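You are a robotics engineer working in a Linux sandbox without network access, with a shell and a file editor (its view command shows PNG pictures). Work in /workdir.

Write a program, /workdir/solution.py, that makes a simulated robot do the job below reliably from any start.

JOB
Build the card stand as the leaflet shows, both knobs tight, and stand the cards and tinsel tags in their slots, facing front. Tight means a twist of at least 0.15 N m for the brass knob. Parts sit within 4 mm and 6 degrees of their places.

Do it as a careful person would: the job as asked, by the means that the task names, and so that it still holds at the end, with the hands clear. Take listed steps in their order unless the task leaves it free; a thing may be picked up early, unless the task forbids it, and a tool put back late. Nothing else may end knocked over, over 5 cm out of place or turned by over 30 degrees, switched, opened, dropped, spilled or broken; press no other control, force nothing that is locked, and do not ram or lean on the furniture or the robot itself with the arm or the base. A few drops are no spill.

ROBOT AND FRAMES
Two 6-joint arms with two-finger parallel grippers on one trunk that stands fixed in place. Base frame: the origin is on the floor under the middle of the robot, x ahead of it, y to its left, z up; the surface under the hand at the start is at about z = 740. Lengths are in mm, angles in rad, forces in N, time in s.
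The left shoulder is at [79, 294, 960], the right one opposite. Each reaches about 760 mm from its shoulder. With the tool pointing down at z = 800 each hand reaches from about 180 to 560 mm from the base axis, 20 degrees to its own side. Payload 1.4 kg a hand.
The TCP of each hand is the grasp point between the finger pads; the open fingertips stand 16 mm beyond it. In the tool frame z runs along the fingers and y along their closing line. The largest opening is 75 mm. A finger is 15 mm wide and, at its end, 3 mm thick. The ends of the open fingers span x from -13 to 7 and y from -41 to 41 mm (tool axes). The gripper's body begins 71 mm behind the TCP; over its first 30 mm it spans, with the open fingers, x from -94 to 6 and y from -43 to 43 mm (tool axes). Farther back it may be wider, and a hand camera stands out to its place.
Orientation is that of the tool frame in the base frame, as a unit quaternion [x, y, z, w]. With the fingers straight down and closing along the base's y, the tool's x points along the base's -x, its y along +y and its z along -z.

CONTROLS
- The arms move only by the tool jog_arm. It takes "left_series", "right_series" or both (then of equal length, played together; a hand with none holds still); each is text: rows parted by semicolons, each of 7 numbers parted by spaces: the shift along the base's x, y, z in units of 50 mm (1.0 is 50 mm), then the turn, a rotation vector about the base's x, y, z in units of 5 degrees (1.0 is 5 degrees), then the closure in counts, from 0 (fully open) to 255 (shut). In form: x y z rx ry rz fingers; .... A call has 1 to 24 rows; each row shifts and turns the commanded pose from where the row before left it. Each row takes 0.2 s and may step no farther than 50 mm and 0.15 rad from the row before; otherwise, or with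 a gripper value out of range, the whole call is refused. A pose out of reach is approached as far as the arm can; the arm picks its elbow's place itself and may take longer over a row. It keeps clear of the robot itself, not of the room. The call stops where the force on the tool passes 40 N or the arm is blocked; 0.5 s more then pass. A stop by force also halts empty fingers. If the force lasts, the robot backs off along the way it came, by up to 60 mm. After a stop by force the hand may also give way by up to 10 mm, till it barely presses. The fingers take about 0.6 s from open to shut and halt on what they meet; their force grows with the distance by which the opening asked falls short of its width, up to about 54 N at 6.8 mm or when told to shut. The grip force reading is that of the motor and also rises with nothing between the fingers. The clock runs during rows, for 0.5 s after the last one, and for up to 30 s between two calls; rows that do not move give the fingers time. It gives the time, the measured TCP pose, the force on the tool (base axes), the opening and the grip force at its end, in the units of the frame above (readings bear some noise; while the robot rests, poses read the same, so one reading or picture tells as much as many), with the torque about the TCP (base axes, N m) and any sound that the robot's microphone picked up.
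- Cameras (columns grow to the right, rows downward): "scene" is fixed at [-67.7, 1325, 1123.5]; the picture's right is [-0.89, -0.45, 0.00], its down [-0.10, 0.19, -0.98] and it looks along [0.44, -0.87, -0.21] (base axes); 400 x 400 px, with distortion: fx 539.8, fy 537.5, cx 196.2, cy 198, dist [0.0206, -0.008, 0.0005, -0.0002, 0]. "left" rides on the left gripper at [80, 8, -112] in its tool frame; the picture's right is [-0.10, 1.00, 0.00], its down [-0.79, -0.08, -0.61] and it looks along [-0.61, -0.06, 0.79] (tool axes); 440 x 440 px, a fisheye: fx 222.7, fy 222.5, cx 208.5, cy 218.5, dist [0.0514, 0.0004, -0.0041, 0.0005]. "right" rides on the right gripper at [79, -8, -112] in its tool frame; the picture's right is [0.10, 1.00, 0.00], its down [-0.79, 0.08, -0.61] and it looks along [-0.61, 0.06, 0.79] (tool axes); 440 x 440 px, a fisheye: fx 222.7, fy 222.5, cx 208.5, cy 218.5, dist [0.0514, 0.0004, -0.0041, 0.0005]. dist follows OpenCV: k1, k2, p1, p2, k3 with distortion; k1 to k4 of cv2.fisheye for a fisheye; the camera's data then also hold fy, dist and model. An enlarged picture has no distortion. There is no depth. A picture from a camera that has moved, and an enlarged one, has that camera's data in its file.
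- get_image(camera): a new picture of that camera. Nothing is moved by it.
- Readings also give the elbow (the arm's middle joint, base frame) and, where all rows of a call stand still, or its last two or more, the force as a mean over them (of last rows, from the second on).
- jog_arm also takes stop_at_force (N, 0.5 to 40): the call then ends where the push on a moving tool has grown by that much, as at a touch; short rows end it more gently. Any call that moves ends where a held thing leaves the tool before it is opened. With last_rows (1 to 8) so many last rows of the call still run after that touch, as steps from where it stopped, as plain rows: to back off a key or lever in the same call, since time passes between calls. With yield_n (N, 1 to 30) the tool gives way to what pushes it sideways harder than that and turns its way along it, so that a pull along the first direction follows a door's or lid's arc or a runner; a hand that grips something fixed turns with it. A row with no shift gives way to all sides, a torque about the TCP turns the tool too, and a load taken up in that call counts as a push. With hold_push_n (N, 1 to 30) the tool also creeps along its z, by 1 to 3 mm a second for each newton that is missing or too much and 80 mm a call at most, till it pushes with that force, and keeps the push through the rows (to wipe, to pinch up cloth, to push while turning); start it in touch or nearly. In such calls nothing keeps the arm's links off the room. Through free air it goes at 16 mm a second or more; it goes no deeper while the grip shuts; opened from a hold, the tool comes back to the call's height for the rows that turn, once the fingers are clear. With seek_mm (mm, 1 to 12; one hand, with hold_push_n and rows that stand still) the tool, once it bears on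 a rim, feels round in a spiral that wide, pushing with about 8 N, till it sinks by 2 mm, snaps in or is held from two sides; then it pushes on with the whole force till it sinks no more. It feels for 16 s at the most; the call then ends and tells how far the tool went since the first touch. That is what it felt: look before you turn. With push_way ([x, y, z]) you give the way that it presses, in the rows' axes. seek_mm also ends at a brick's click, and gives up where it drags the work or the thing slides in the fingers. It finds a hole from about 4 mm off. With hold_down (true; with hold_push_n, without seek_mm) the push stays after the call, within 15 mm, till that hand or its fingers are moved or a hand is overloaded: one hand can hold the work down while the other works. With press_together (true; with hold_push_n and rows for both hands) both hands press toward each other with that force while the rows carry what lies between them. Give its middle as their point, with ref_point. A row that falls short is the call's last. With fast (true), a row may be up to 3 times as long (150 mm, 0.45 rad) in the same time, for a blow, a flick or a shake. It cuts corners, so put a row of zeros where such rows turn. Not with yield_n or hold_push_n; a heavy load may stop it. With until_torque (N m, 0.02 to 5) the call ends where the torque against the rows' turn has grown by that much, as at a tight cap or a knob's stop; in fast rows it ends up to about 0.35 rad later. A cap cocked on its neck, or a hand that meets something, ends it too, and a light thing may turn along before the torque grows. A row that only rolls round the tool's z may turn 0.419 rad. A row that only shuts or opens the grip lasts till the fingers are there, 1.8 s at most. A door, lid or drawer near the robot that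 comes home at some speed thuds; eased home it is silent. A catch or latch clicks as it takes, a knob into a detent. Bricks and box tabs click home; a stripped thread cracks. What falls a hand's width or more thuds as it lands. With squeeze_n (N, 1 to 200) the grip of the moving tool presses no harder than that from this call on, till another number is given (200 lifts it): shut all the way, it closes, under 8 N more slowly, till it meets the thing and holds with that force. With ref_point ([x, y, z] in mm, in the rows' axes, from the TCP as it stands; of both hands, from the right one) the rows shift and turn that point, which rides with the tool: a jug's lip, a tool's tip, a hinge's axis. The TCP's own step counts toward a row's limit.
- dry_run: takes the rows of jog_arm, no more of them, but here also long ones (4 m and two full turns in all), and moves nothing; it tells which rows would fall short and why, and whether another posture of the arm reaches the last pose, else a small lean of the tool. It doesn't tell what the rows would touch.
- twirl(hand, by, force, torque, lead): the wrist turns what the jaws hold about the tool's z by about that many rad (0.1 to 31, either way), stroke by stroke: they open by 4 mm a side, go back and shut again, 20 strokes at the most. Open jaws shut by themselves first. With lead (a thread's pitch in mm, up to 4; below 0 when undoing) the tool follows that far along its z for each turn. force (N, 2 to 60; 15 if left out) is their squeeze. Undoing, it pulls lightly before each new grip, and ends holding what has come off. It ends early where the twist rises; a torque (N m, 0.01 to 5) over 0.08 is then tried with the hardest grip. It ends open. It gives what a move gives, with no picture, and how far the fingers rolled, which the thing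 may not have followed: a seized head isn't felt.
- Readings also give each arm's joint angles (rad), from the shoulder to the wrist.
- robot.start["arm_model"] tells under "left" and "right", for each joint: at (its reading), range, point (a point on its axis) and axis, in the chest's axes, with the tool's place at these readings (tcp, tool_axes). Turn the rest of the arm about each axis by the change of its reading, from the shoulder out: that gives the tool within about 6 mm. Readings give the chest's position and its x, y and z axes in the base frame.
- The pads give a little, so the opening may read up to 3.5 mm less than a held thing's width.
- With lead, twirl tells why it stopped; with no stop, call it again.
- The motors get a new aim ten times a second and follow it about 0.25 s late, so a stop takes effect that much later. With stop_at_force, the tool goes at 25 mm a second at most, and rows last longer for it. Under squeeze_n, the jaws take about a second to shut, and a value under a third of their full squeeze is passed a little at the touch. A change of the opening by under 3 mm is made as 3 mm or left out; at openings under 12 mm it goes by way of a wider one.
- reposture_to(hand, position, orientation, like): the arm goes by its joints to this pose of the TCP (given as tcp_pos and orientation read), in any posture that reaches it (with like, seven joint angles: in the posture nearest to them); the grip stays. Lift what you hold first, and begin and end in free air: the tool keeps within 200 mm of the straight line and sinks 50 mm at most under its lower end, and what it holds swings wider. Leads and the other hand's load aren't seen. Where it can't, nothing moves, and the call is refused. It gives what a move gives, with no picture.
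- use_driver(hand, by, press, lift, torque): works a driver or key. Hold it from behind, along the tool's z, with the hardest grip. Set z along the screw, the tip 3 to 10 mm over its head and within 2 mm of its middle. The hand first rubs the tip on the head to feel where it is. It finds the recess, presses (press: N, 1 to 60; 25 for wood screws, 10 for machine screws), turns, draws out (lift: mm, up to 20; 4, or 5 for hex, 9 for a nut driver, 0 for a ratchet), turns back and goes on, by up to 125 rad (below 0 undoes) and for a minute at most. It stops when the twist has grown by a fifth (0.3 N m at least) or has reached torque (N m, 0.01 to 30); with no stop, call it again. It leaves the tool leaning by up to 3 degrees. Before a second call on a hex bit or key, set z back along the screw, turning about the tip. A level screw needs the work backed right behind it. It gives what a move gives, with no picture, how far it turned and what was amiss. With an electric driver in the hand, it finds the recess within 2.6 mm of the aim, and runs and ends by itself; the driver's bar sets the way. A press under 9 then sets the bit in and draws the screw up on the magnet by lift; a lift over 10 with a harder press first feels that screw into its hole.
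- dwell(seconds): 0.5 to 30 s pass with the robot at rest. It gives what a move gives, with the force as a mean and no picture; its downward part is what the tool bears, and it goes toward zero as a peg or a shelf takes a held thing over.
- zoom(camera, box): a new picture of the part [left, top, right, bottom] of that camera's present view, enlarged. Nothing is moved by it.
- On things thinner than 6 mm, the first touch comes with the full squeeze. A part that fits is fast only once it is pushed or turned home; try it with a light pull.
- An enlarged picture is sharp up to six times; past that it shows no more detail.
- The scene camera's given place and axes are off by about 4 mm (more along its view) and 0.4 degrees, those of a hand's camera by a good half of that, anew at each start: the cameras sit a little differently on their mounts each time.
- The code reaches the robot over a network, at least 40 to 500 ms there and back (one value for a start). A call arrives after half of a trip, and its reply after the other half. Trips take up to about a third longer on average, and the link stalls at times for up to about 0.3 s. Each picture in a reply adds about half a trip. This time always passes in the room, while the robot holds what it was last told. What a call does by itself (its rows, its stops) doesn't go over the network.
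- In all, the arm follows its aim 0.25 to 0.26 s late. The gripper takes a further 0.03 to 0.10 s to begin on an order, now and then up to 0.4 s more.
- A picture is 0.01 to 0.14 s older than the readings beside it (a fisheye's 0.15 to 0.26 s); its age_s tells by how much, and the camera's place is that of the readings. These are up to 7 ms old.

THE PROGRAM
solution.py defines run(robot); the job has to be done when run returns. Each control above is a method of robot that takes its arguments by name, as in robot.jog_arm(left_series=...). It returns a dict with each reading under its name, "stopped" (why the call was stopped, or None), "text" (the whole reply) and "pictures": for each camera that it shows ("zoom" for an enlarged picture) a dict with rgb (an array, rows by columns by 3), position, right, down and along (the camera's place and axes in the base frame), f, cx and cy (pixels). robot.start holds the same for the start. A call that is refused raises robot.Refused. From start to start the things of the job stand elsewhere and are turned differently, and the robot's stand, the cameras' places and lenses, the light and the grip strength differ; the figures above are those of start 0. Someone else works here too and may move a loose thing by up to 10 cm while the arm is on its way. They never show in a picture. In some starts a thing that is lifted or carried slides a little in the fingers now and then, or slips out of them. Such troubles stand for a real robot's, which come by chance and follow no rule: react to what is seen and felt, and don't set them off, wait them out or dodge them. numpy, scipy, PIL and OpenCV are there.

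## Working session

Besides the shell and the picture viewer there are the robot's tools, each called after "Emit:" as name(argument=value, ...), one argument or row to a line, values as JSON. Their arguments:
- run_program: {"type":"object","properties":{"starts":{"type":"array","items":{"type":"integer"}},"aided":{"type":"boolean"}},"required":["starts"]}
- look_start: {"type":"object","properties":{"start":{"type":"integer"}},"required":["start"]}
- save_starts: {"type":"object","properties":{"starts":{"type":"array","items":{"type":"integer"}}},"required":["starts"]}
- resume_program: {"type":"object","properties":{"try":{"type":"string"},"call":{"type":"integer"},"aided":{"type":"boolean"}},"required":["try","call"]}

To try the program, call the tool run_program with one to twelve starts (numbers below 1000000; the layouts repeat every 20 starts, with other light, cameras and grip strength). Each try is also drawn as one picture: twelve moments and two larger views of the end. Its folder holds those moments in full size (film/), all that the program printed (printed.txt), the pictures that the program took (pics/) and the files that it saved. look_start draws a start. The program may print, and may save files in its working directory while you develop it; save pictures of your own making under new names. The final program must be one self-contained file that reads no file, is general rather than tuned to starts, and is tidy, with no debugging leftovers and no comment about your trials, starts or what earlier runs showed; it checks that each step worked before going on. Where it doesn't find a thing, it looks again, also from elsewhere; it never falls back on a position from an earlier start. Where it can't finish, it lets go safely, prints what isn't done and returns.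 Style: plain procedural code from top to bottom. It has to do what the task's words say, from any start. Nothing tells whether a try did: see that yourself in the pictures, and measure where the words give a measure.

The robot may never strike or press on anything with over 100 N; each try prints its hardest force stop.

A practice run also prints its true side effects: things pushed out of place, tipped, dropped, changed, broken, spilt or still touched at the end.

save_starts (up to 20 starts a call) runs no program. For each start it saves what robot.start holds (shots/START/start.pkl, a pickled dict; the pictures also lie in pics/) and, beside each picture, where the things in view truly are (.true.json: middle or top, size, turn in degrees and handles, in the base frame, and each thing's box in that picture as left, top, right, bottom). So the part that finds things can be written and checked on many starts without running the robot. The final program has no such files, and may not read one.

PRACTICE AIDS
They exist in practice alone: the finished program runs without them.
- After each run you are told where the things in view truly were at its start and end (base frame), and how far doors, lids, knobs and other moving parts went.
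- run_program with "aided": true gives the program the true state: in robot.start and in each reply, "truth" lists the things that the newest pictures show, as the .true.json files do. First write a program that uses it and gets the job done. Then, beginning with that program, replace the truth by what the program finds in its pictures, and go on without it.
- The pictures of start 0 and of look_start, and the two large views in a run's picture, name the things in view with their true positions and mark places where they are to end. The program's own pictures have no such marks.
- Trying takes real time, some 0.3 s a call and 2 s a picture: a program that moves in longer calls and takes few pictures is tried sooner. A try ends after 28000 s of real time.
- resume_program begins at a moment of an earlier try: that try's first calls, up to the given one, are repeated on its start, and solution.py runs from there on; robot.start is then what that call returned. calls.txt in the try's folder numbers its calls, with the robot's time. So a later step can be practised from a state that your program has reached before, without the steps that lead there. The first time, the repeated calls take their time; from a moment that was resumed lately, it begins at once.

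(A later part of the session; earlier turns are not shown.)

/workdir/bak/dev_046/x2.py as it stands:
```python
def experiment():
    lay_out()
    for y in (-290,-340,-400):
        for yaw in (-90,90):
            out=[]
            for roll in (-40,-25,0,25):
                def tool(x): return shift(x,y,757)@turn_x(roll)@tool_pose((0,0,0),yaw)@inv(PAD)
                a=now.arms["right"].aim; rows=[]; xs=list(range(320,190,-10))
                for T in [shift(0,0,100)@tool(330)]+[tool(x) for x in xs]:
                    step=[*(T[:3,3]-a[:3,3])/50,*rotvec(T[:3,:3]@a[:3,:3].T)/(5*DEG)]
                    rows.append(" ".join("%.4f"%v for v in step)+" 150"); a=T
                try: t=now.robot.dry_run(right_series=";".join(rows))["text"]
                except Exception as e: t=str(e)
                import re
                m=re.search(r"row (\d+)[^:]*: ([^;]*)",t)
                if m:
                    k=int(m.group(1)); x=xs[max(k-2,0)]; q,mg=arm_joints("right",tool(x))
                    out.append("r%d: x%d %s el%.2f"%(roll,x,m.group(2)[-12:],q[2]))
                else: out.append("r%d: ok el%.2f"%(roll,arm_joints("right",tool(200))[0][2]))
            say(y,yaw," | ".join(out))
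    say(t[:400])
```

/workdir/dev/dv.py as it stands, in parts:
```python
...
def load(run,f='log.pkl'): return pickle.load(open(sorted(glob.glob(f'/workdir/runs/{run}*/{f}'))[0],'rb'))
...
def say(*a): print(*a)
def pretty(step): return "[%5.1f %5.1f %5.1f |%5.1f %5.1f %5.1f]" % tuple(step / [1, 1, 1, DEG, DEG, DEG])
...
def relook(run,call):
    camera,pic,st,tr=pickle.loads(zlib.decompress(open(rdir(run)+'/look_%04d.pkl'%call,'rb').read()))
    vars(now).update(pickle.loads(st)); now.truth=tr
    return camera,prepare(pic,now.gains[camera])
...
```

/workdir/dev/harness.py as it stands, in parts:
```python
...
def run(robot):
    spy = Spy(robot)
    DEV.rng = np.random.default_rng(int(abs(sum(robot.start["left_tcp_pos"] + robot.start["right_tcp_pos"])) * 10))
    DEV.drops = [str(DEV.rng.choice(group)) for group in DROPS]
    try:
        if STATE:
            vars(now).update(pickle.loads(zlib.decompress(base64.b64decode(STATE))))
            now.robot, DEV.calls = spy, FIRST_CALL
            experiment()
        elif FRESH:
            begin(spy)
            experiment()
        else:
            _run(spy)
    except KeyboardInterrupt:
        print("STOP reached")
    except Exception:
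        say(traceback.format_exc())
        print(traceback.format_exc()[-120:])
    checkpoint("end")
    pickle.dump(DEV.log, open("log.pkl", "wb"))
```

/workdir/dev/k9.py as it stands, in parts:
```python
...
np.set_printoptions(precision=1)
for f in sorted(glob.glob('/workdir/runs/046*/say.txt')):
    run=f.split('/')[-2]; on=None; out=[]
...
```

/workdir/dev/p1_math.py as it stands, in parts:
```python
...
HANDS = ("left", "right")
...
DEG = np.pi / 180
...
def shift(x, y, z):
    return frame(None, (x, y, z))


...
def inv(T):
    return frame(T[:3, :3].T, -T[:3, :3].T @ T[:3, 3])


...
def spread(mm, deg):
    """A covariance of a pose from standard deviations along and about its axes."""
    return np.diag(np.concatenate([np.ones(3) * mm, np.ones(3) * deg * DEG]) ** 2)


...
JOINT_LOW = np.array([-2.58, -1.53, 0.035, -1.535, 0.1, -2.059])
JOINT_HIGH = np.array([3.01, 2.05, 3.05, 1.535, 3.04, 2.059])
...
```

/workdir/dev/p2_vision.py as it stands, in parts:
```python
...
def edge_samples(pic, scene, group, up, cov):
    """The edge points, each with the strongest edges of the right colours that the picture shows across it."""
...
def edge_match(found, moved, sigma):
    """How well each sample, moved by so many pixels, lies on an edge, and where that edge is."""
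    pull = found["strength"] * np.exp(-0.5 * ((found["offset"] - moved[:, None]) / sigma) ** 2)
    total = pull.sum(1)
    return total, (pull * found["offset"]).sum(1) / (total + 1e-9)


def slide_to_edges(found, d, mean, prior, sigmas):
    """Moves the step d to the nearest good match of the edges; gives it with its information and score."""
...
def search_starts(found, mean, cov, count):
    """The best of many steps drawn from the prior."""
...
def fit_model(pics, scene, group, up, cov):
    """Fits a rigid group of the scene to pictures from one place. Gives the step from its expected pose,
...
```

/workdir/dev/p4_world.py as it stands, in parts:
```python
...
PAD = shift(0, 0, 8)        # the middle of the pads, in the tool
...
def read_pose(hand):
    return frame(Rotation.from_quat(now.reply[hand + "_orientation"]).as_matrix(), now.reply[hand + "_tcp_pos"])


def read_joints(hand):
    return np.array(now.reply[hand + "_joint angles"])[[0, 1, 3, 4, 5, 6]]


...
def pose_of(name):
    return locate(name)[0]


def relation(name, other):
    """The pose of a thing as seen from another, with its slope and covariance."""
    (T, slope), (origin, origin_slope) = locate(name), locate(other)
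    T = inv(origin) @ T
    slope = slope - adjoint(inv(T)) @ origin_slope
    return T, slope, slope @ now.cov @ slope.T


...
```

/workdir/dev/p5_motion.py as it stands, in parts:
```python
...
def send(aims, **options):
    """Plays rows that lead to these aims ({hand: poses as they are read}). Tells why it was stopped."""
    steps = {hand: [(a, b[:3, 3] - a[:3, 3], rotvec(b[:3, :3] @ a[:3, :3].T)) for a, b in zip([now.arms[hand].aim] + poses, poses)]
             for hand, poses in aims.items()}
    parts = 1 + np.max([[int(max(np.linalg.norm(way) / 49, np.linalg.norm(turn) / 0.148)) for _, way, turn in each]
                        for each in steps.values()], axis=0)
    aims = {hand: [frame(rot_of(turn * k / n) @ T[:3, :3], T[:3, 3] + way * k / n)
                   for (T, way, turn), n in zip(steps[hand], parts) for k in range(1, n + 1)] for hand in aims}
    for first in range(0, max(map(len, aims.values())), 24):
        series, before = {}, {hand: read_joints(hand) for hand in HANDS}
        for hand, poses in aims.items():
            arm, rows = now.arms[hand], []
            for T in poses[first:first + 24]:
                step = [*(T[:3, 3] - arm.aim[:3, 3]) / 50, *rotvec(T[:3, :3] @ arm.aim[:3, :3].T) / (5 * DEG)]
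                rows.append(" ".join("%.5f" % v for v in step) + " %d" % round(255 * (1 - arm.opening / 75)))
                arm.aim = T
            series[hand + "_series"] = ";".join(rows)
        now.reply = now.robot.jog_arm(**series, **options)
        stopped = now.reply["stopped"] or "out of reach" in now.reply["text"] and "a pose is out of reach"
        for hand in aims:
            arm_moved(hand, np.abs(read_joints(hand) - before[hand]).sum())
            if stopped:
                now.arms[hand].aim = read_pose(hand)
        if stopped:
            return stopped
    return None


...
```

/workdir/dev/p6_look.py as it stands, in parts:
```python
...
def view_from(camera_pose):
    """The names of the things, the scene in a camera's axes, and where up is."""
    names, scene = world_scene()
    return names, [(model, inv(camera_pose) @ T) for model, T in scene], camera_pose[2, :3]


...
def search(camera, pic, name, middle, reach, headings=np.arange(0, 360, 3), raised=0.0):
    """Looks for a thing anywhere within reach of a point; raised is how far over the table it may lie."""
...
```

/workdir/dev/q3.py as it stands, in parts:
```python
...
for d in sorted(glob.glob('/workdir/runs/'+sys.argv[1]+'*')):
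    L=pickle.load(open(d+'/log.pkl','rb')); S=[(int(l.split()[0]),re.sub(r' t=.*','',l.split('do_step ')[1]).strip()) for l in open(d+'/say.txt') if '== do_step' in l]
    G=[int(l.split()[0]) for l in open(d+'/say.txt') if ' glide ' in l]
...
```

```bash
cd /workdir/dev && python3 - <<'E'
exec(open('dv.py').read())
L=load('053_start124')
for c,n,kw,r in L:
    if c in (725,728,729):
        t=r['text']; print(c,t[t.index('chest axes'):][60:500]); print('   ',kw['right_series'][:420])
print(JOINT_LOW,JOINT_HIGH)
import collections
for run in sorted(glob.glob('/workdir/runs/053_*')):
    L=pickle.load(open(run+'/log.pkl','rb'))
    o=[(c,[ (h[0],np.round(r[h+'_joint angles'][1:],2).tolist(),np.round(r[h+'_tcp_pos']).tolist()) for h in HANDS if h+'_series' in kw]) for c,n,kw,r in L if 'out of reach' in r.get('text','')]
    for x in o: print(run[-3:],*x)
E
grep -n "JOINT_LOW\b.*=\|def joints_for" -A22 p1_math.py p4_world.py p3_models.py | sed -n 1,90p
```

```text
725 0.0, 1.0]]
    -0.12321 -0.00211 0.03335 -0.00340 0.28549 0.05761 255;0.00000 0.00000 0.00000 -0.00000 -0.00000 -0.00000 255;0.00000 0.00000 0.00000 0.00000 0.00000 0.00000 255
728 0.0, 1.0]]
    -0.04809 0.00914 0.10575 0.03740 0.10287 0.04534 0;-0.07387 0.01483 0.22772 0.05807 0.15615 0.06874 0;0.01013 0.00036 0.27435 -0.00011 0.00006 0.00002 0;0.00475 0.00026 0.13864 -0.00006 0.00003 0.00001 0;0.00056 0.00040 0.05591 -0.00002 0.00001 0.00000 0
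729 0]]
    -0.00696 0.01057 0.34249 0.03010 0.04783 0.01118 0;0.16484 0.05360 0.45585 0.23354 -0.41475 0.65754 0;0.33374 0.06730 0.27495 0.31591 -0.84015 1.17466 0;0.30959 0.06429 0.29221 0.24162 -0.85833 1.17922 0;0.28617 0.06164 0.30714 0.17038 -0.87647 1.17840 0;0.26357 0.05940 0.32014 0.10239 -0.89464 1.17268 0;0.24183 0.05762 0.33153 0.03783 -0.91288 1.16253 0;0.22086 0.05630 0.34154 -0.02315 -0.93100 1.14811 0;0.20070 0.0
[-2.58 -1.53  0.04 -1.53  0.1  -2.06] [3.01 2.05 3.05 1.53 3.04 2.06]
123 624 [('l', [0.48, 0.0, 2.03, -0.9, 0.28, -0.02], [540.0, 263.0, 983.0])]
124 725 [('r', [0.24, 0.0, 2.56, 0.36, 1.56, 1.32], [270.0, -301.0, 766.0])]
124 728 [('r', [0.23, 0.0, 2.57, 0.38, 1.56, 1.31], [262.0, -300.0, 766.0])]
124 729 [('r', [0.22, 0.0, 2.58, 0.44, 1.56, 1.3], [246.0, -297.0, 769.0])]
124 730 [('r', [0.22, 0.0, 2.58, 0.44, 1.56, 1.3], [246.0, -297.0, 769.0])]
124 731 [('r', [0.22, 0.0, 2.58, 0.44, 1.56, 1.3], [246.0, -297.0, 769.0])]
124 1166 [('r', [-0.68, 0.0, 2.51, 1.15, 1.56, 0.44], [154.0, -247.0, 918.0])]
124 1173 [('r', [-0.35, 0.0, 2.4, 1.02, 1.4, -0.26], [193.0, -236.0, 905.0])]
124 1180 [('r', [-0.36, 0.0, 2.43, 0.94, 1.52, 0.26], [221.0, -285.0, 900.0])]
124 1185 [('r', [-0.47, 0.0, 2.44, 1.2, 1.56, -0.32], [162.0, -291.0, 916.0])]
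124 1186 [('r', [-0.47, 0.0, 2.44, 1.19, 1.56, -0.32], [162.0, -291.0, 916.0])]
124 1189 [('r', [-0.27, 0.0, 2.4, 0.93, 1.64, 0.26], [227.0, -299.0, 892.0])]
124 1337 [('r', [-0.68, 0.0, 2.42, 1.05, 1.55, 0.32], [193.0, -228.0, 945.0])]
124 1394 [('r', [-0.41, 0.0, 2.35, 1.11, 1.62, -0.07], [199.0, -260.0, 927.0])]
129 181 [('l', [-0.13, 0.0, 2.82, 0.38, 1.31, 1.63], [208.0, 188.0, 805.0])]
129 190 [('l', [-0.15, 0.0, 2.71, 0.37, 1.34, -0.95], [209.0, 181.0, 805.0])]
129 191 [('l', [-0.15, 0.0, 2.71, 0.37, 1.34, -0.95], [209.0, 181.0, 805.0])]
129 193 [('l', [-0.14, 0.0, 2.71, 0.37, 1.34, -0.95], [209.0, 181.0, 805.0])]
129 198 [('l', [-0.15, 0.0, 2.82, 0.38, 1.25, 1.5], [208.0, 186.0, 812.0])]
129 203 [('l', [-0.48, 0.0, 2.4, 0.95, 1.07, -0.32], [231.0, 237.0, 936.0])]
129 205 [('l', [-0.48, 0.0, 2.4, 0.95, 1.07, -0.32], [231.0, 237.0, 936.0])]
p1_math.py:99:JOINT_LOW = np.array([-2.58, -1.53, 0.035, -1.535, 0.1, -2.059])
p1_math.py-100-JOINT_HIGH = np.array([3.01, 2.05, 3.05, 1.535, 3.04, 2.059])
p1_math.py-101-
p1_math.py-102-
p1_math.py-103-def arm_chain(hand, q):
p1_math.py-104-    """The tool's pose, and a point on each joint's axis and that axis."""
p1_math.py-105-    s = SIDE[hand]
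p1_math.py-106-    steps = [((60, 300 * s, 960), (0, 0, -s), q[0]),
p1_math.py-107-             ((SHOULDER_OUT, 0, 0), (0, 1, 0), q[1]),
p1_math.py-108-             ((0, 0, UPPER_ARM), (0, 1, 0), q[2]),
p1_math.py-109-             ((-FOREARM[1], 0, FOREARM[0]), (0, 1, 0), q[3]),
p1_math.py-110-             ((0, 0, WRIST_LINK), (-s, 0, 0), q[4] - np.pi / 2),
p1_math.py-111-             ((0, 0, 0), (0, 0, -s), q[5])]
p1_math.py-112-    R, p, points, axes = np.eye(3), np.zeros(3), [], []
p1_math.py-113-    for offset, axis, angle in steps:
p1_math.py-114-        p = p + R @ offset
p1_math.py-115-        points.append(p)
p1_math.py-116-        axes.append(R @ axis)
p1_math.py-117-        R = R @ rot_of(np.multiply(axis, angle))
p1_math.py-118-    return frame(R, p + R @ (TCP_ASIDE, 0, TCP_BACK)), np.array(points), np.array(axes)
p1_math.py-119-
p1_math.py-120-
p1_math.py-121-def arm_pose(hand, q):
--
p4_world.py:173:def joints_for(hand, T):
p4_world.py-174-    """True joint angles for a true pose of the tool, and the room that their readings leave to the limits."""
p4_world.py-175-    error = now.arms[hand].error
p4_world.py-176-    q, room = arm_joints(hand, shift(*-error[12:15]) @ T)
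p4_world.py-177-    return q, min(room + 0.02, np.min(q - error[:6] - JOINT_LOW), np.min(JOINT_HIGH - q + error[:6]))
p4_world.py-178-
p4_world.py-179-
p4_world.py-180-def joints_now(hand):
p4_world.py-181-    return joints_for(hand, pose_of(hand))[0]
p4_world.py-182-
p4_world.py-183-
p4_world.py-184-def world_scene():
p4_world.py-185-    """The names of all things, and the models and poses of these, the table, the trunk and the arms."""
p4_world.py-186-    names = [name for name, thing in now.things.items() if thing.kind]
p4_world.py-187-    scene = [(MODELS[now.things[name].kind], pose_of(name)) for name in names] + now.furniture[:2]
p4_world.py-188-    for hand in HANDS:
p4_world.py-189-        scene += arm_links(hand, joints_now(hand), now.reply[hand + "_width"])
p4_world.py-190-    return names, scene
```

```bash
cd /workdir/dev && python3 - <<'E'
exec(open('dv.py').read())
for run,cs in (('053_start124',(725,728,729,730,1166)),('053_start129',(181,190,203))):
  L=load(run)
  for c,n,kw,r in L:
    if c in cs:
        t=r['text']; print(c,[l for l in t.split('\n') if 'reach' in l], r.get('right_elbow'))
E
grep -n "TRUNK\b" p*.py; sed -n '/^def arm_links/,/^def /p' p4_world.py p3_models.py; sed -n '/^def hand_model/,/^def /p' p3_models.py; sed -n '/^def rack/,/^def /p' p3_models.py; grep -n "rack" p3_models.py; sed -n '/^def arm_joints/,/^def /p' p1_math.py
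```

```text
725 ["right hand out of reach, approached as far as the arm can: row 1 (row 1: the arm would meet the robot's body; short by 7.0 mm and 0.017 rad)"] [140.1, -318.1, 1217.1]
728 ["right hand out of reach, approached as far as the arm can: row 1 (row 1: the arm would meet the robot's body; short by 3.0 mm and 0.0 rad)"] [139.0, -318.1, 1217.0]
729 ["right hand out of reach, approached as far as the arm can: row 1 (row 1: the arm would meet the robot's body; short by 14.0 mm and 0.0 rad)"] [135.9, -317.0, 1218.0]
730 ["right hand out of reach, approached as far as the arm can: row 1 (row 1: the arm would meet the robot's body; short by 17.0 mm and 0.0 rad)"] [135.9, -317.0, 1218.0]
1166 ["right hand out of reach, approached as far as the arm can: row 12 (row 12: the arm would meet the robot's body; short by 3.0 mm and 0.105 rad)"] [-77.9, -347.0, 1165.0]
181 ["left hand out of reach, approached as far as the arm can: row 3 (row 3: the arm would meet the robot's body; short by 3.0 mm and 0.035 rad)"] [68.1, -293.9, 1224.0]
190 ["left hand out of reach, approached as far as the arm can: row 1 (row 1: the arm would meet the robot's body; short by 5.0 mm and 0.0 rad)"] [101.1, -266.2, 1221.9]
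203 ["left hand out of reach, approached as far as the arm can: row 9 (row 9: the arm would meet the robot's body; short by 5.0 mm and 0.07 rad)"] [101.0, -265.2, 1222.0]
p3_models.py:86:TRUNK = make_model([box((-200, 165), (-410, 410), (772, 864), BLACK, "rough"), box((-200, 100), (-70, 70), (864, 1600), BLACK, "rough")]
p4_world.py:34:    now.rng, now.furniture = np.random.default_rng(0), [(TABLE, np.eye(4)), (TRUNK, np.eye(4))]
def arm_links(hand, q, opening):
    """The arm's models and their poses at true joint angles."""
    T, points, _ = arm_chain(hand, q)
    mount, plane = shift(*now.arms[hand].error[12:15]), turn_z(-SIDE[hand] * q[0] / DEG)
    links = [(hand_model(round(opening)), mount @ T)]
    for model, j in ((WRIST, 3), (FOREARM_LINK, 2), (UPPER_LINK, 1)):
        links.append((model, mount @ shift(*points[j]) @ plane @ turn_y(q[1:j + 1].sum() / DEG)))
    return links


def joints_for(hand, T):
def hand_model(opening):
    pieces = [box((-97, 8), (-43, 43), (-89, -68), BLACK, "rough"), box((-75, -14), (-31, 31), (-150, -89), BLACK, "rough"),
              box((-14, 75), (-12, 12), (-133, -117), BLACK, "rough"), box((75, 104), (-21, 21), (-140, -117), BLACK, "rough")]
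    sections = ((16, -7, 3), (-15, -33, 7), (-52, -90, 23), (-68, -97, 23))
    for s in (-1, 1):
        for pair in zip(sections, sections[1:]):
            pieces.append(hull([(x, s * (opening / 2 + y), z) for z, back, thick in pair
                                for x in (back, 7.5) for y in (0, thick)], BLACK, "rough"))
    return make_model(pieces, pieces[:3] + [box((72, 104), (-21, 21), (-140, -105), BLACK)] + pieces[4:])


WRIST = make_model([box((-42, 42), (-38, 38), (-36, 105), BLACK, "rough")])
FOREARM_LINK = make_model([box((-100, -20), (-40, 40), (-40, 200), WHITE, "rough"),
                           box((-90, 36), (-42, 42), (200, 281), BLACK, "rough")])
UPPER_LINK = make_model([box((-45, 45), (-50, 50), (-45, 305), WHITE, "rough")])
TABLE = make_model([box((-3000, 3000), (-3000, 3000), (TABLE_Z - 300, TABLE_Z), WOOD, "rough")])
TRUNK = make_model([box((-200, 165), (-410, 410), (772, 864), BLACK, "rough"), box((-200, 100), (-70, 70), (864, 1600), BLACK, "rough")]
                   + [box((15, 105), around(y, 90), (864, 950), BLACK, "rough") for y in (-300, 300)])
LEAFLET = make_model([hull([(x, y, z) for y in (30, 560) for x, z in ((145, 0), (230, 320), (400, 0), (400, 320))], WHITE)])
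TUB = make_model([box((160, 420), (-340, -108), (0, 120), WHITE)])
RACK = make_model([box((-35, 305), (-82, 168), (0, 20), TRAY)]
                  + [box(around(x, 10.2), around(0, 121), (20, 20.05), DARK, "mark") for x in (0, 80)])
POST_TRAY = make_model([box((-41, 41), (-162, 106), (0, 9), TRAY)])

HOLDERS = ("base", "rack", "post tray")
BEAMS = ("red rail", "green rail", "blue rail", "bar")
MODELS = {"base": base_model(), "side": side_model(), "post": post_model(), "bar": bar_model(), "knob": knob_model(),
          "red rail": rail_model(RED, 73, (-118.5, -39.5, 39.5, 118.5)), "green rail": rail_model(GREEN, 73, (-79, 0, 79)),
          "blue rail": rail_model(BLUE, 141, (-75, 75)), "winter card": card_model(178, 127, (245, 250, 220)),
          "navy card": card_model(140, 108, (200, 190, 160), (60, 68, 90)), "yellow card": card_model(140, 108, (165, 140, 45), (235, 215, 170), 3.8),
          "green tag": tag_model((38, 125, 58)), "white tag": tag_model((215, 180, 145)),
          "rack": RACK, "post tray": POST_TRAY}
94:HOLDERS = ("base", "rack", "post tray")
101:          "rack": RACK, "post tray": POST_TRAY}
def arm_joints(hand, T):
    """Joint angles (elbow up) for a pose of the tool, and the room to the nearest limit in rad."""
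    s = SIDE[hand]
    wrist = apply(T, (-TCP_ASIDE, 0, -TCP_BACK)) - (60, 300 * s, 960)
    head = np.arctan2(wrist[1], wrist[0])
    R = rot_of((0, 0, -head)) @ T[:3, :3]
    pitch = np.arctan2(R[0, 2], R[2, 2])
    swing = np.arcsin(np.clip(R[1, 2], -1, 1))
    roll = np.arctan2(R[1, 0], R[1, 1])
    out = np.hypot(wrist[0], wrist[1]) - SHOULDER_OUT - WRIST_LINK * np.sin(pitch)
    up = wrist[2] - WRIST_LINK * np.cos(pitch)
    fore, far = np.hypot(*FOREARM), np.hypot(out, up)
    bend = np.arccos(np.clip((far ** 2 - UPPER_ARM ** 2 - fore ** 2) / (2 * UPPER_ARM * fore), -1, 0.988))      # never quite straight
    lift = np.arctan2(out, up) - np.arctan2(fore * np.sin(bend), UPPER_ARM + fore * np.cos(bend))
    elbow = bend + np.arctan2(FOREARM[1], FOREARM[0])
    nod = (pitch - lift - elbow + np.pi) % (2 * np.pi) - np.pi
    q = np.array([-s * head, lift, elbow, nod, np.pi / 2 + s * swing, -s * roll])
    room = min(np.min(q - JOINT_LOW), np.min(JOINT_HIGH - q), (UPPER_ARM + fore - far) / 100)
    return q, room


def tool_pose(pos, yaw=0.0, pitch=0.0, toward=0.0):
```

```bash
cd /workdir/dev && python3 - <<'E'
exec(open('dv.py').read())
import re,collections
forms=collections.Counter()
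for run in sorted(glob.glob('/workdir/runs/046_*')+glob.glob('/workdir/runs/053_*')):
    L=pickle.load(open(run+'/log.pkl','rb')); out=[]
    for (c0,n0,k0,r0),(c,n,kw,r) in zip(L,L[1:]):
        for l in r.get('text','').split('\n'):
            if 'reach' in l: forms[re.sub(r'[\d.]+','N',l)]+=1
        if r0.get('right_width',0)>74 and 67<r.get('right_width',0)<72 and r['right_tcp_pos'][2]<800:
            out.append('%.1f'%(r['right_tcp_pos'][0]-r0['right_tcp_pos'][0]))
    S=open(run+'/say.txt').read().split('\n')
    bad=[S[i-1][16:36] for i,l in enumerate(S) if 'rack the right hand does not get' in l]
    print(run[-3:],out,bad)
for f,n in forms.items(): print(n,f)
print(PAD[:3,3])
E
```

```text
108 ['0.7', '0.1'] [' [  1.0 -11.6   8.5 ']
109 ['0.4'] []
110 ['1.7', '0.0'] [' [  3.3 -13.8   8.5 ']
111 ['1.3', '1.5'] [' [  0.3  -5.1   9.0 ']
112 ['-0.7', '0.2'] []
113 ['0.3'] []
114 ['0.7', '1.1'] []
115 ['-0.1', '0.2'] [' [ -1.7  -8.2   8.5 ']
116 ['1.0', '-0.2'] [' [  1.1  -5.4   9.2 ']
117 ['-0.1', '0.6'] []
118 [] []
119 ['0.0', '0.1'] []
120 ['1.0', '0.6'] []
121 ['0.8', '0.0'] []
122 [] []
123 ['0.6', '-0.4'] []
124 ['0.9', '0.5'] [' [  1.4  -9.0   8.6 ', ' [  1.1  -8.7   9.3 ', ' [  1.0  -6.5   8.8 ', ' [  1.1  -8.8   8.7 ']
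125 [] []
126 ['1.3', '0.7'] [' [ -1.2  -5.2   8.9 ']
127 ['0.8', '0.2'] []
128 ['0.1', '-0.3'] [' [  0.3  -6.3   8.7 ']
129 ['-0.7'] []
130 ['0.8', '0.2'] [' [  1.1  -5.3   8.0 ']
131 ['-0.1', '-0.1'] [' [ -1.1  -5.3   8.6 ']
9 left hand out of reach, approached as far as the arm can: row N (row N: the arm would meet the robot's body; short by N mm and N rad)
14 right hand out of reach, approached as far as the arm can: row N (row N: the arm would meet the robot's body; short by N mm and N rad)
1 left hand out of reach, approached as far as the arm can: row N (row N: the arm can't take that pose from this posture; short by N mm and N rad)
[0. 0. 8.]
```

```bash
cd /workdir/dev && python3 - <<'E'
exec(open('dv.py').read())
for c in (14,35,69):
    camera,pic=relook('053_start122',c)
    names,scene,up=view_from(pose_of(camera+' camera'))
    _,slope,cov=relation('base',camera+' camera')
    print(c,'prior sd',pretty(np.sqrt(np.diag(cov))))
    g=[names.index('base')]
    for sc in (1,2,4,9,25):
        s,I,m,w=fit_model([pic],scene,g,up,cov*sc); print('  x',sc,pretty(s),'%.2f %.0f'%(m,w), 'maha %.1f'%np.sqrt(s@np.linalg.solve(cov+spread(.02,.01),s)))
    for d in ((0,-15,0),(0,-20,-10),(0,-10,5)):
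        sc2=list(scene); sc2[g[0]]=(scene[g[0]][0],scene[g[0]][1]@shift(*d))
        s,I,m,w=fit_model([pic],sc2,g,up,spread(4,1)); print('  d',d,pretty(s+np.r_[d,0,0,0]),'%.2f %.0f'%(m,w))
E
cat p4_world.py | sed -n 1,172p
```

```text
14 prior sd [ 10.7  12.4   9.3 |  1.4   1.3   1.7]
  x 1 [  2.9  -5.3  17.2 |  0.5  -1.6  -0.5] 0.47 41 maha 2.2
  x 2 [ 32.5 -19.5   3.8 | -2.0  -2.9  -1.1] 0.53 48 maha 4.0
  x 4 [ 36.1 -21.8   3.0 | -2.2  -2.4  -2.6] 0.52 47 maha 4.7
  x 9 [ 63.0 -19.9 -11.7 |  3.4  -4.9  -2.4] 0.36 56 maha 7.5
  x 25 [ 65.9 -20.0 -13.5 |  3.6  -6.1  -2.3] 0.38 57 maha 8.3
  d (0, -15, 0) [ -9.5 -18.5  -0.9 | -0.9  -1.7  -1.3] 0.65 40
  d (0, -20, -10) [  2.7 -18.5  -3.0 |  0.2  -0.9  -1.7] 0.56 40
  d (0, -10, 5) [  1.7 -18.5  -2.2 | -0.1  -0.9  -1.7] 0.53 40
35 prior sd [  4.5   1.8   2.5 |  0.5   0.8   0.7]
  x 1 [ -1.0   1.0   3.2 | -0.4  -0.3  -0.4] 0.52 37 maha 1.9
  x 2 [ -2.3   1.1   3.9 | -0.5  -0.3  -0.5] 0.54 37 maha 2.1
  x 4 [ -3.2   1.1   4.3 | -0.6  -0.3  -0.6] 0.55 37 maha 2.3
  x 9 [ 12.5  -3.9  -4.1 | -0.5  -2.1   2.3] 0.49 42 maha 5.2
  x 25 [ 56.7  -9.7 -15.5 |  0.6   0.6   0.0] 0.40 62 maha 15.3
  d (0, -15, 0) [ -2.5 -13.5   3.9 | -0.4  -0.4  -0.3] 0.45 39
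  d (0, -20, -10) [-11.9 -14.1 -16.6 | -1.7  -0.2  -0.6] 0.72 38
  d (0, -10, 5) [ -2.8  -1.9   3.6 | -0.5  -0.7  -0.4] 0.53 38
69 prior sd [  4.4   3.5   3.4 |  0.6   0.8   0.8]
  x 1 [  1.7  -0.4   0.4 | -0.1   0.3  -0.1] 0.50 37 maha 0.8
  x 2 [  1.8  -0.3   0.5 | -0.1   0.5  -0.2] 0.50 37 maha 1.1
  x 4 [  0.6  -0.3   1.2 | -0.3   0.7  -0.4] 0.53 37 maha 1.4
  x 9 [ -3.7   4.0   1.8 |  0.4   0.2   2.8] 0.45 37 maha 4.7
  x 25 [ -4.8   3.9   2.2 |  0.3   0.3   2.7] 0.44 37 maha 4.8
  d (0, -15, 0) [ -0.5 -13.6   0.9 | -0.2   0.1  -0.5] 0.49 43
  d (0, -20, -10) [  2.8 -14.2  -3.0 | -1.4  -1.0  -0.7] 0.43 39
  d (0, -10, 5) [ -0.7 -13.6   1.4 | -0.3   0.4  -0.5] 0.47 43


# ---------------------------------------------------------------- what is known of the world
# One Kalman filter holds the errors of both arms and the pose of each thing and camera on its parent.

now = SimpleNamespace()
PAD = shift(0, 0, 8)        # the middle of the pads, in the tool
ARM_SPREAD = np.concatenate([DEG * np.array([0.8, 0.6, 0.6, 2, 2, 2]),               # joint offsets
                             DEG * np.array([0.01, 0.06, 0.06, 0.3, 0.3, 0.3]),      # give for each N m
                             [5, 5, 5], [0.3 * DEG] * 3, [2, 2, 2],                  # shoulder, forearm
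                             [0.6] * 3, [0.15 * DEG] * 3])                           # the rest; changes with posture


def add_state(cov):
    n = len(now.cov)
    now.cov = block_diag(now.cov, cov)
    return slice(n, len(now.cov))


def add_thing(name, kind, parent, pose, cov):
    now.things[name] = SimpleNamespace(kind=kind, parent=parent, pose=pose, at=add_state(cov), source=(parent, pose))


def read_pose(hand):
    return frame(Rotation.from_quat(now.reply[hand + "_orientation"]).as_matrix(), now.reply[hand + "_tcp_pos"])


def read_joints(hand):
    return np.array(now.reply[hand + "_joint angles"])[[0, 1, 3, 4, 5, 6]]


def begin(robot):
    now.robot, now.reply, now.cov, now.things, now.arms = robot, robot.start, np.zeros((0, 0)), {}, {}
    now.rng, now.furniture = np.random.default_rng(0), [(TABLE, np.eye(4)), (TRUNK, np.eye(4))]
    now.meetings, now.whim, now.steps = {hand: [] for hand in HANDS}, 0.0, {}
    now.lenses = {camera: prepare(picture) for camera, picture in robot.start["pictures"].items()}
    now.gains = {camera: np.ones(3) for camera in now.lenses}
    for hand in HANDS:
        now.arms[hand] = SimpleNamespace(error=np.zeros(len(ARM_SPREAD)), at=add_state(np.diag(ARM_SPREAD ** 2)),
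                                         aim=read_pose(hand), sag=np.zeros(6), going=np.zeros(6), opening=75.0, held=None)
        mount = inv(read_pose(hand)) @ now.lenses[hand]["pose"]
        add_thing(hand + " camera", None, hand, mount, spread(1.5, 0.25))
    add_thing("scene camera", None, None, now.lenses["scene"]["pose"], spread(5, 0.5))


def arm_truth(hand, q):
    """Where the tool truly is at these readings, and its step for each of the arm's errors."""
    error = now.arms[hand].error
    T, points, axes = arm_chain(hand, q)
    middles = [points[0], (points[1] + points[2]) / 2, (points[2] + points[3]) / 2, (points[3] + points[4]) / 2,
               points[4], apply(T, (-44, 0, -115))]
    mass = np.array([0, 1.4, 1.0, 0.45, 0.4, 0.7])
    torque = np.array([np.cross(mass[j:] @ (middles[j:] - points[j]), (0, 0, -0.00981)) @ axes[j] for j in range(6)])
    q = q + error[:6] + error[6:12] * torque
    T, J = arm_pose(hand, q), arm_jacobian(hand, q)
    forearm = turn_z(-SIDE[hand] * q[0] / DEG) @ turn_y((q[1] + q[2]) / DEG)
    slope = np.hstack([J, J * torque, adjoint(inv(T) @ shift(*points[0])), adjoint(inv(T) @ forearm)[:, :3], np.eye(6)])
    return T @ step_pose(slope[:, 12:] @ error[12:]), slope


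def locate(name):
    """The pose of a thing or hand, and its step for each entry of the filter's state."""
    slope = np.zeros((6, len(now.cov)))
    if name is None:
        return np.eye(4), slope
    if name in HANDS:
        q = read_joints(name)
        T, slope[:, now.arms[name].at] = arm_truth(name, q)
        return T @ inv(arm_pose(name, q)) @ read_pose(name), slope
    thing = now.things[name]
    T, slope = locate(thing.parent)
    slope = adjoint(inv(thing.pose)) @ slope
    slope[:, thing.at] = np.eye(6)
    return T @ thing.pose, slope


def pose_of(name):
    return locate(name)[0]


def relation(name, other):
    """The pose of a thing as seen from another, with its slope and covariance."""
    (T, slope), (origin, origin_slope) = locate(name), locate(other)
    T = inv(origin) @ T
    slope = slope - adjoint(inv(T)) @ origin_slope
    return T, slope, slope @ now.cov @ slope.T


def correct(slope, step, information):
    """Takes in a measured step; information is the inverse of its covariance and may be singular."""
    gain = now.cov @ slope.T @ np.linalg.solve(np.eye(6) + information @ slope @ now.cov @ slope.T, information)
    change = gain @ step
    now.cov -= gain @ slope @ now.cov
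    now.cov = (now.cov + now.cov.T) / 2
    for arm in now.arms.values():
        arm.error += change[arm.at]
    for thing in now.things.values():
        thing.pose = thing.pose @ step_pose(change[thing.at])


def loosen(name, cov):
    """The thing may have moved by this much along and about its own axes."""
    at = now.things[name].at
    now.cov[at, at] += cov


def play_of(name):
    """How a thing may move unnoticed: in the fingers, on the table, or in its slot."""
    thing = now.things[name]
    if thing.parent in HANDS:
        turn = adjoint(inv(thing.pose) @ PAD)
        return turn @ spread((2, 0.05, 2), (0.05, 4, 0.05)) @ turn.T
    if thing.parent is None:
        turn = adjoint(inv(frame(thing.pose[:3, :3])))
        return turn @ spread((4, 4, 0.1 if thing.kind == "base" else 4), (0.02, 0.02, 1.2) if thing.kind == "base" else 1.5) @ turn.T
    return spread((1, 2, 3), (2, 2.5, 1))


def attach(name, parent):
    """The thing rides on another parent from now on."""
    thing = now.things[name]
    thing.pose, slope, _ = relation(name, parent)
    thing.parent = parent
    now.cov[thing.at] = slope @ now.cov
    now.cov[:, thing.at] = now.cov @ slope.T


def put(name, parent, pose, cov):
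    """Forgets where the thing was."""
    thing = now.things[name]
    thing.parent, thing.pose = parent, pose
    now.cov[thing.at] = now.cov[:, thing.at] = 0
    now.cov[thing.at, thing.at] = cov


def arm_moved(hand, turned):
    """The part of the arm's error that no model explains drifts as the joints turn."""
    arm = now.arms[hand]
    keep, rest = np.exp(-turned / 0.5), slice(arm.at.stop - 6, arm.at.stop)
    arm.error[-6:] *= keep
    now.cov[rest] *= keep
    now.cov[:, rest] *= keep
    now.cov[rest, rest] += np.diag(ARM_SPREAD[-6:] ** 2) * (1 - keep ** 2) + spread(0.25, 0.05) * (turned > 0)


def doubt_arms(part):
    """Gives back this part of the first doubt about the arms, in case that a wrong fit has misled the filter."""
    for arm in now.arms.values():
        now.cov[arm.at, arm.at] += part * np.diag(ARM_SPREAD ** 2)


def doubt_posture(hand, name, cov):
    """The arm may err so much in its present posture that a thing seems to have moved by this."""
    rest, turn = slice(now.arms[hand].at.stop - 6, now.arms[hand].at.stop), adjoint(relation(name, hand)[0])
    now.cov[rest, rest] += turn @ cov @ turn.T


def riders(name):
    """The thing and all that rides on it."""
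    return [name] + [n for child, thing in now.things.items() if thing.parent == name and thing.kind for n in riders(child)]


def arm_links(hand, q, opening):
    """The arm's models and their poses at true joint angles."""
    T, points, _ = arm_chain(hand, q)
    mount, plane = shift(*now.arms[hand].error[12:15]), turn_z(-SIDE[hand] * q[0] / DEG)
    links = [(hand_model(round(opening)), mount @ T)]
    for model, j in ((WRIST, 3), (FOREARM_LINK, 2), (UPPER_LINK, 1)):
        links.append((model, mount @ shift(*points[j]) @ plane @ turn_y(q[1:j + 1].sum() / DEG)))
    return links
```

```bash
cd /workdir/dev && python3 - <<'E'
import glob,re,collections,numpy as np
H=collections.defaultdict(list); S=collections.defaultdict(list)
for f in sorted(glob.glob('/workdir/runs/046_*/say.txt')+glob.glob('/workdir/runs/053_*/say.txt')):
    Ls=open(f).read().split('\n'); n=0
    for i,l in enumerate(Ls):
        m=re.match(r' *(\d+) +([lr]) ([a-z ]+?)( \d)? +m([\d.]+) w *([\d.]+) c([\d.]+)',l)
        if m:
            if float(m[6])>8: H[m[3]].append(float(m[5]))
            if n>0: S[what].append((f[-11:-8],float(m[5]))); n-=1
        if 'slide base' in l: n,what=2,'base'
        if 'slide rack' in l: n,what=1,'rack'
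for k,v in H.items(): print('%-12s'%k,len(v),np.histogram(v,[0,.35,.45,.5,.55,.6,.65,.7,.8,1.01])[0])
for k,v in S.items(): print(k,sorted(v,key=lambda x:x[1])[:22])
E
```

```text
base         1472 [  1   7  22  25  44  75 113 433 752]
rack         483 [  0   1   0   6   8  24  45 115 284]
side         1479 [   5    1    3   15   23   25   44  289 1074]
red rail     1014 [  0   2   4  20  12  17  54 201 704]
green rail   858 [  1   0   2   6   3   9  20 109 708]
blue rail    928 [  0   0   4   0   4  20  35 105 760]
post tray    111 [ 0  0  1  2  0  7 13 46 42]
post         423 [  0   3   1   2   2   2   6  41 366]
bar          868 [  2   1   2   2   4   8  34 154 661]
knob         378 [  0   1   1   0   0   2   8  26 340]
winter card  309 [ 17   3   4   0   1   4   4  20 256]
navy card    399 [  7   7  10  16   6  11  27  99 216]
yellow card  287 [  0   2   0   1   0   2   5  26 251]
tag          1534 [   4    0    5   11   24   60   64  197 1169]
base [('122', 0.47), ('122', 0.47), ('122', 0.48), ('122', 0.5), ('122', 0.5), ('122', 0.5), ('122', 0.52), ('122', 0.52), ('115', 0.67), ('117', 0.69), ('130', 0.73), ('128', 0.76), ('114', 0.77), ('123', 0.77), ('108', 0.78), ('117', 0.8), ('110', 0.81), ('126', 0.81), ('108', 0.82), ('123', 0.82), ('112', 0.83), ('116', 0.83)]
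rack [('124', 0.74), ('115', 0.8), ('124', 0.81), ('108', 0.82), ('115', 0.82), ('124', 0.82), ('124', 0.82), ('110', 0.84), ('111', 0.84), ('112', 0.84), ('126', 0.84), ('128', 0.84), ('116', 0.85), ('116', 0.85), ('123', 0.85), ('124', 0.85), ('128', 0.85), ('108', 0.86), ('108', 0.87), ('110', 0.87), ('116', 0.87), ('126', 0.87)]
```

```bash
cd /workdir/dev && python3 - <<'E'
exec(open('dv.py').read())
camera,pic=relook('053_start122',14)
names,scene,up=view_from(pose_of(camera+' camera'))
_,slope,cov=relation('base',camera+' camera'); g=[names.index('base')]
cov=cov+spread(.02,.01); prior=np.linalg.inv(cov)
found=edge_samples(pic,scene,g,up,cov)
t=time.time(); starts,sigma=search_starts(found,np.zeros(6),cov,200); print(sigma,time.time()-t)
sig=list(np.geomspace(sigma,1.0,6))+[.8,.7,.7]; t=time.time()
R=[slide_to_edges(found,s,np.zeros(6),prior,sig) for s in starts]; print(time.time()-t)
for k in sorted(range(len(R)),key=lambda k:-R[k][2])[:14]:
    d=R[k][0]; tot=edge_match(found,found['J']@d,.8)[0]
    print(k,pretty(d),'%.1f m%.2f'%(R[k][2],((tot>.08)*found['share']).sum()/found['share'].sum()))
for d in ((-15,-19,0),(-20,-19,2),(-25,-19,2)):
    sc2=list(scene); sc2[g[0]]=(scene[g[0]][0],scene[g[0]][1]@shift(*d))
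    s,I,m,w=fit_model([pic],sc2,g,up,spread(4,1)); s=s+np.r_[d,0,0,0]; print('  d',d,pretty(s),'%.2f %.0f'%(m,w),'maha %.1f'%np.sqrt(s@prior@s))
E
sed -n '/^def survey/,/^def sort/p' p6_look.py | head -5; python3 - <<'E'
import pickle,glob
L=pickle.load(open('/workdir/runs/053_start122/log.pkl','rb'))
for c,n,kw,r in L[:16]: print(c,n,kw.get('camera',''),r.get('left_tcp_pos'))
E
```

```text
4.49774996783093 0.02538156509399414
0.10182428359985352
179 [  8.9 -18.3  -1.7 | -1.0  -1.4  -1.9] 26.5 m0.51
118 [  8.9 -18.3  -1.7 | -1.0  -1.4  -1.9] 26.5 m0.51
107 [  7.6 -10.1  13.4 | -0.7  -2.5   0.1] 26.5 m0.50
175 [  7.8 -10.1  13.3 | -0.7  -2.5   0.1] 26.5 m0.50
52 [  7.8 -10.1  13.3 | -0.7  -2.5   0.1] 26.5 m0.50
172 [  7.8 -10.1  13.3 | -0.7  -2.5   0.1] 26.5 m0.50
89 [  7.5 -10.1  13.5 | -0.7  -2.5   0.0] 26.5 m0.50
83 [  7.8 -10.1  13.3 | -0.7  -2.5   0.1] 26.5 m0.50
38 [  7.8 -10.1  13.3 | -0.7  -2.5   0.1] 26.5 m0.50
98 [  7.8 -10.1  13.3 | -0.7  -2.5   0.1] 26.5 m0.50
128 [  8.0 -10.1  13.2 | -0.7  -2.5   0.1] 26.5 m0.50
96 [  8.1 -10.1  13.2 | -0.7  -2.5   0.1] 26.5 m0.50
164 [  8.3 -10.1  13.1 | -0.7  -2.5   0.1] 26.5 m0.51
72 [  8.3 -10.1  13.1 | -0.7  -2.5   0.1] 26.5 m0.51
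  d (-15, -19, 0) [-11.6 -18.3  -0.4 | -0.9  -2.0  -1.4] 0.69 39 maha 3.0
  d (-20, -19, 2) [-12.1 -18.2  -0.1 | -1.0  -2.0  -1.4] 0.70 40 maha 3.1
  d (-25, -19, 2) [-28.8 -18.2  -1.3 | -1.1  -0.6  -1.7] 0.51 38 maha 3.6
def survey():
    """Finds the base, the holders and the loose beams, from further places as long as one is missing."""
    tilts = np.arange(-30, 31, 3)
    wanted = {"base": ((500, 30), 180, tilts, 0), "rack": ((310, -340), 170, tilts, 0), "post tray": ((300, 80), 190, tilts, 0)}
    wanted.update({name: ((450, 300), 380, np.arange(0, 180, 3), 18) for name in BEAMS})
1 jog_arm  [333.8, 127.2, 993.5]
2 get_image left None
3 jog_arm  [379.1, 418.1, 995.6]
4 get_image left None
5 jog_arm  [379.1, 418.3, 995.7]
6 get_image right None
7 jog_arm  [379.2, 418.5, 995.8]
8 get_image right None
9 jog_arm  [379.3, 418.6, 995.8]
10 get_image right None
11 jog_arm  [379.1, 418.8, 995.7]
12 get_image right None
13 jog_arm  [598.0, 82.3, 829.7]
14 get_image left None
15 jog_arm  [598.0, 82.0, 829.6]
16 get_image right None
```

```bash
cd /workdir/dev && python3 - <<'E'
exec(open('dv.py').read())
import re
for run in sorted(glob.glob('/workdir/runs/046_*')+glob.glob('/workdir/runs/053_*')):
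    L=pickle.load(open(run+'/log.pkl','rb')); last=None
    for c,n,kw,r in L:
        m=re.search(r"(\w+) hand out of reach.*?row (\d+).*?short by ([\d.]+) mm and ([\d.]+) rad",r.get('text',''))
        if m:
            h,k,mm,rad=m[1],int(m[2]),float(m[3]),float(m[4])
            rows=np.array([[float(v) for v in x.split()] for x in kw[h+'_series'].split(';')])
            st=rows[k-1]; part=max(0,1-(mm+200*rad)/(50*np.linalg.norm(st[:3])+200*5*DEG*np.linalg.norm(st[3:6])+1e-9))
            pred=50*(rows[:k-1,:3].sum(0)+part*st[:3]); meas=np.array(r[h+'_tcp_pos'])-last[h+'_tcp_pos']
            print(run[-3:],c,h[0],k,'step %.0f %.2f'%(50*np.linalg.norm(st[:3]),5*DEG*np.linalg.norm(st[3:6])),mm,rad,'part %.2f'%part,'err',(meas-pred).round(0))
        if 'left_tcp_pos' in r: last=r
E
head -12 p1_math.py
```

```text
109 451 l 8 step 5 0.04 4.0 0.035 part 0.13 err [-2. -2. -1.]
109 452 l 1 step 5 0.01 5.0 0.017 part 0.00 err [-1.  1. -1.]
119 112 r 7 step 9 0.06 3.0 0.017 part 0.70 err [3. 4. 5.]
123 624 l 1 step 0 0.00 0.0 0.052 part 0.00 err [ 0. -0.  1.]
124 725 r 1 step 6 0.03 7.0 0.017 part 0.09 err [ 0.  0. -0.]
124 728 r 1 step 6 0.01 3.0 0.0 part 0.62 err [ 0.  0. -3.]
124 729 r 1 step 17 0.01 14.0 0.0 part 0.23 err [-16.   2.  -1.]
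124 730 r 1 step 17 0.00 17.0 0.0 part 0.05 err [-0.  0. -1.]
124 731 r 1 step 17 0.01 17.0 0.0 part 0.07 err [ 0. -0. -1.]
124 1166 r 12 step 3 0.13 3.0 0.105 part 0.17 err [-6. -5. -4.]
124 1173 r 6 step 12 0.12 7.0 0.07 part 0.42 err [-2. -5. -3.]
124 1180 r 4 step 5 0.12 4.0 0.087 part 0.29 err [-1.  1. -5.]
124 1185 r 12 step 4 0.13 3.0 0.105 part 0.21 err [-6. -1. -2.]
124 1186 r 1 step 19 0.06 19.0 0.052 part 0.08 err [-0. -1. -0.]
124 1189 r 12 step 8 0.02 8.0 0.017 part 0.05 err [12.  5. -0.]
124 1337 r 9 step 5 0.13 5.0 0.122 part 0.03 err [-2. -2.  0.]
124 1394 r 6 step 10 0.13 9.0 0.122 part 0.06 err [ 0. -0.  0.]
129 181 l 3 step 3 0.03 3.0 0.035 part 0.00 err [ 0. -0.  1.]
129 190 l 1 step 6 0.00 5.0 0.0 part 0.24 err [0. 0. 1.]
129 191 l 1 step 4 0.01 4.0 0.017 part 0.00 err [-0.  0.  0.]
129 193 l 1 step 5 0.00 5.0 0.0 part 0.17 err [ 0. -0. -1.]
129 198 l 2 step 11 0.13 3.0 0.035 part 0.73 err [ 1. -0. -0.]
129 203 l 9 step 8 0.13 5.0 0.07 part 0.44 err [-2.  4.  1.]
129 205 l 1 step 6 0.07 6.0 0.07 part 0.00 err [-0.  0. -0.]
from functools import lru_cache
from itertools import product
from types import SimpleNamespace

import cv2
import numpy as np
from scipy.linalg import block_diag
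from scipy.sparse.csgraph import dijkstra
from scipy.spatial import ConvexHull
from scipy.spatial.transform import Rotation
from scipy.ndimage import gaussian_filter1d, maximum_filter
```

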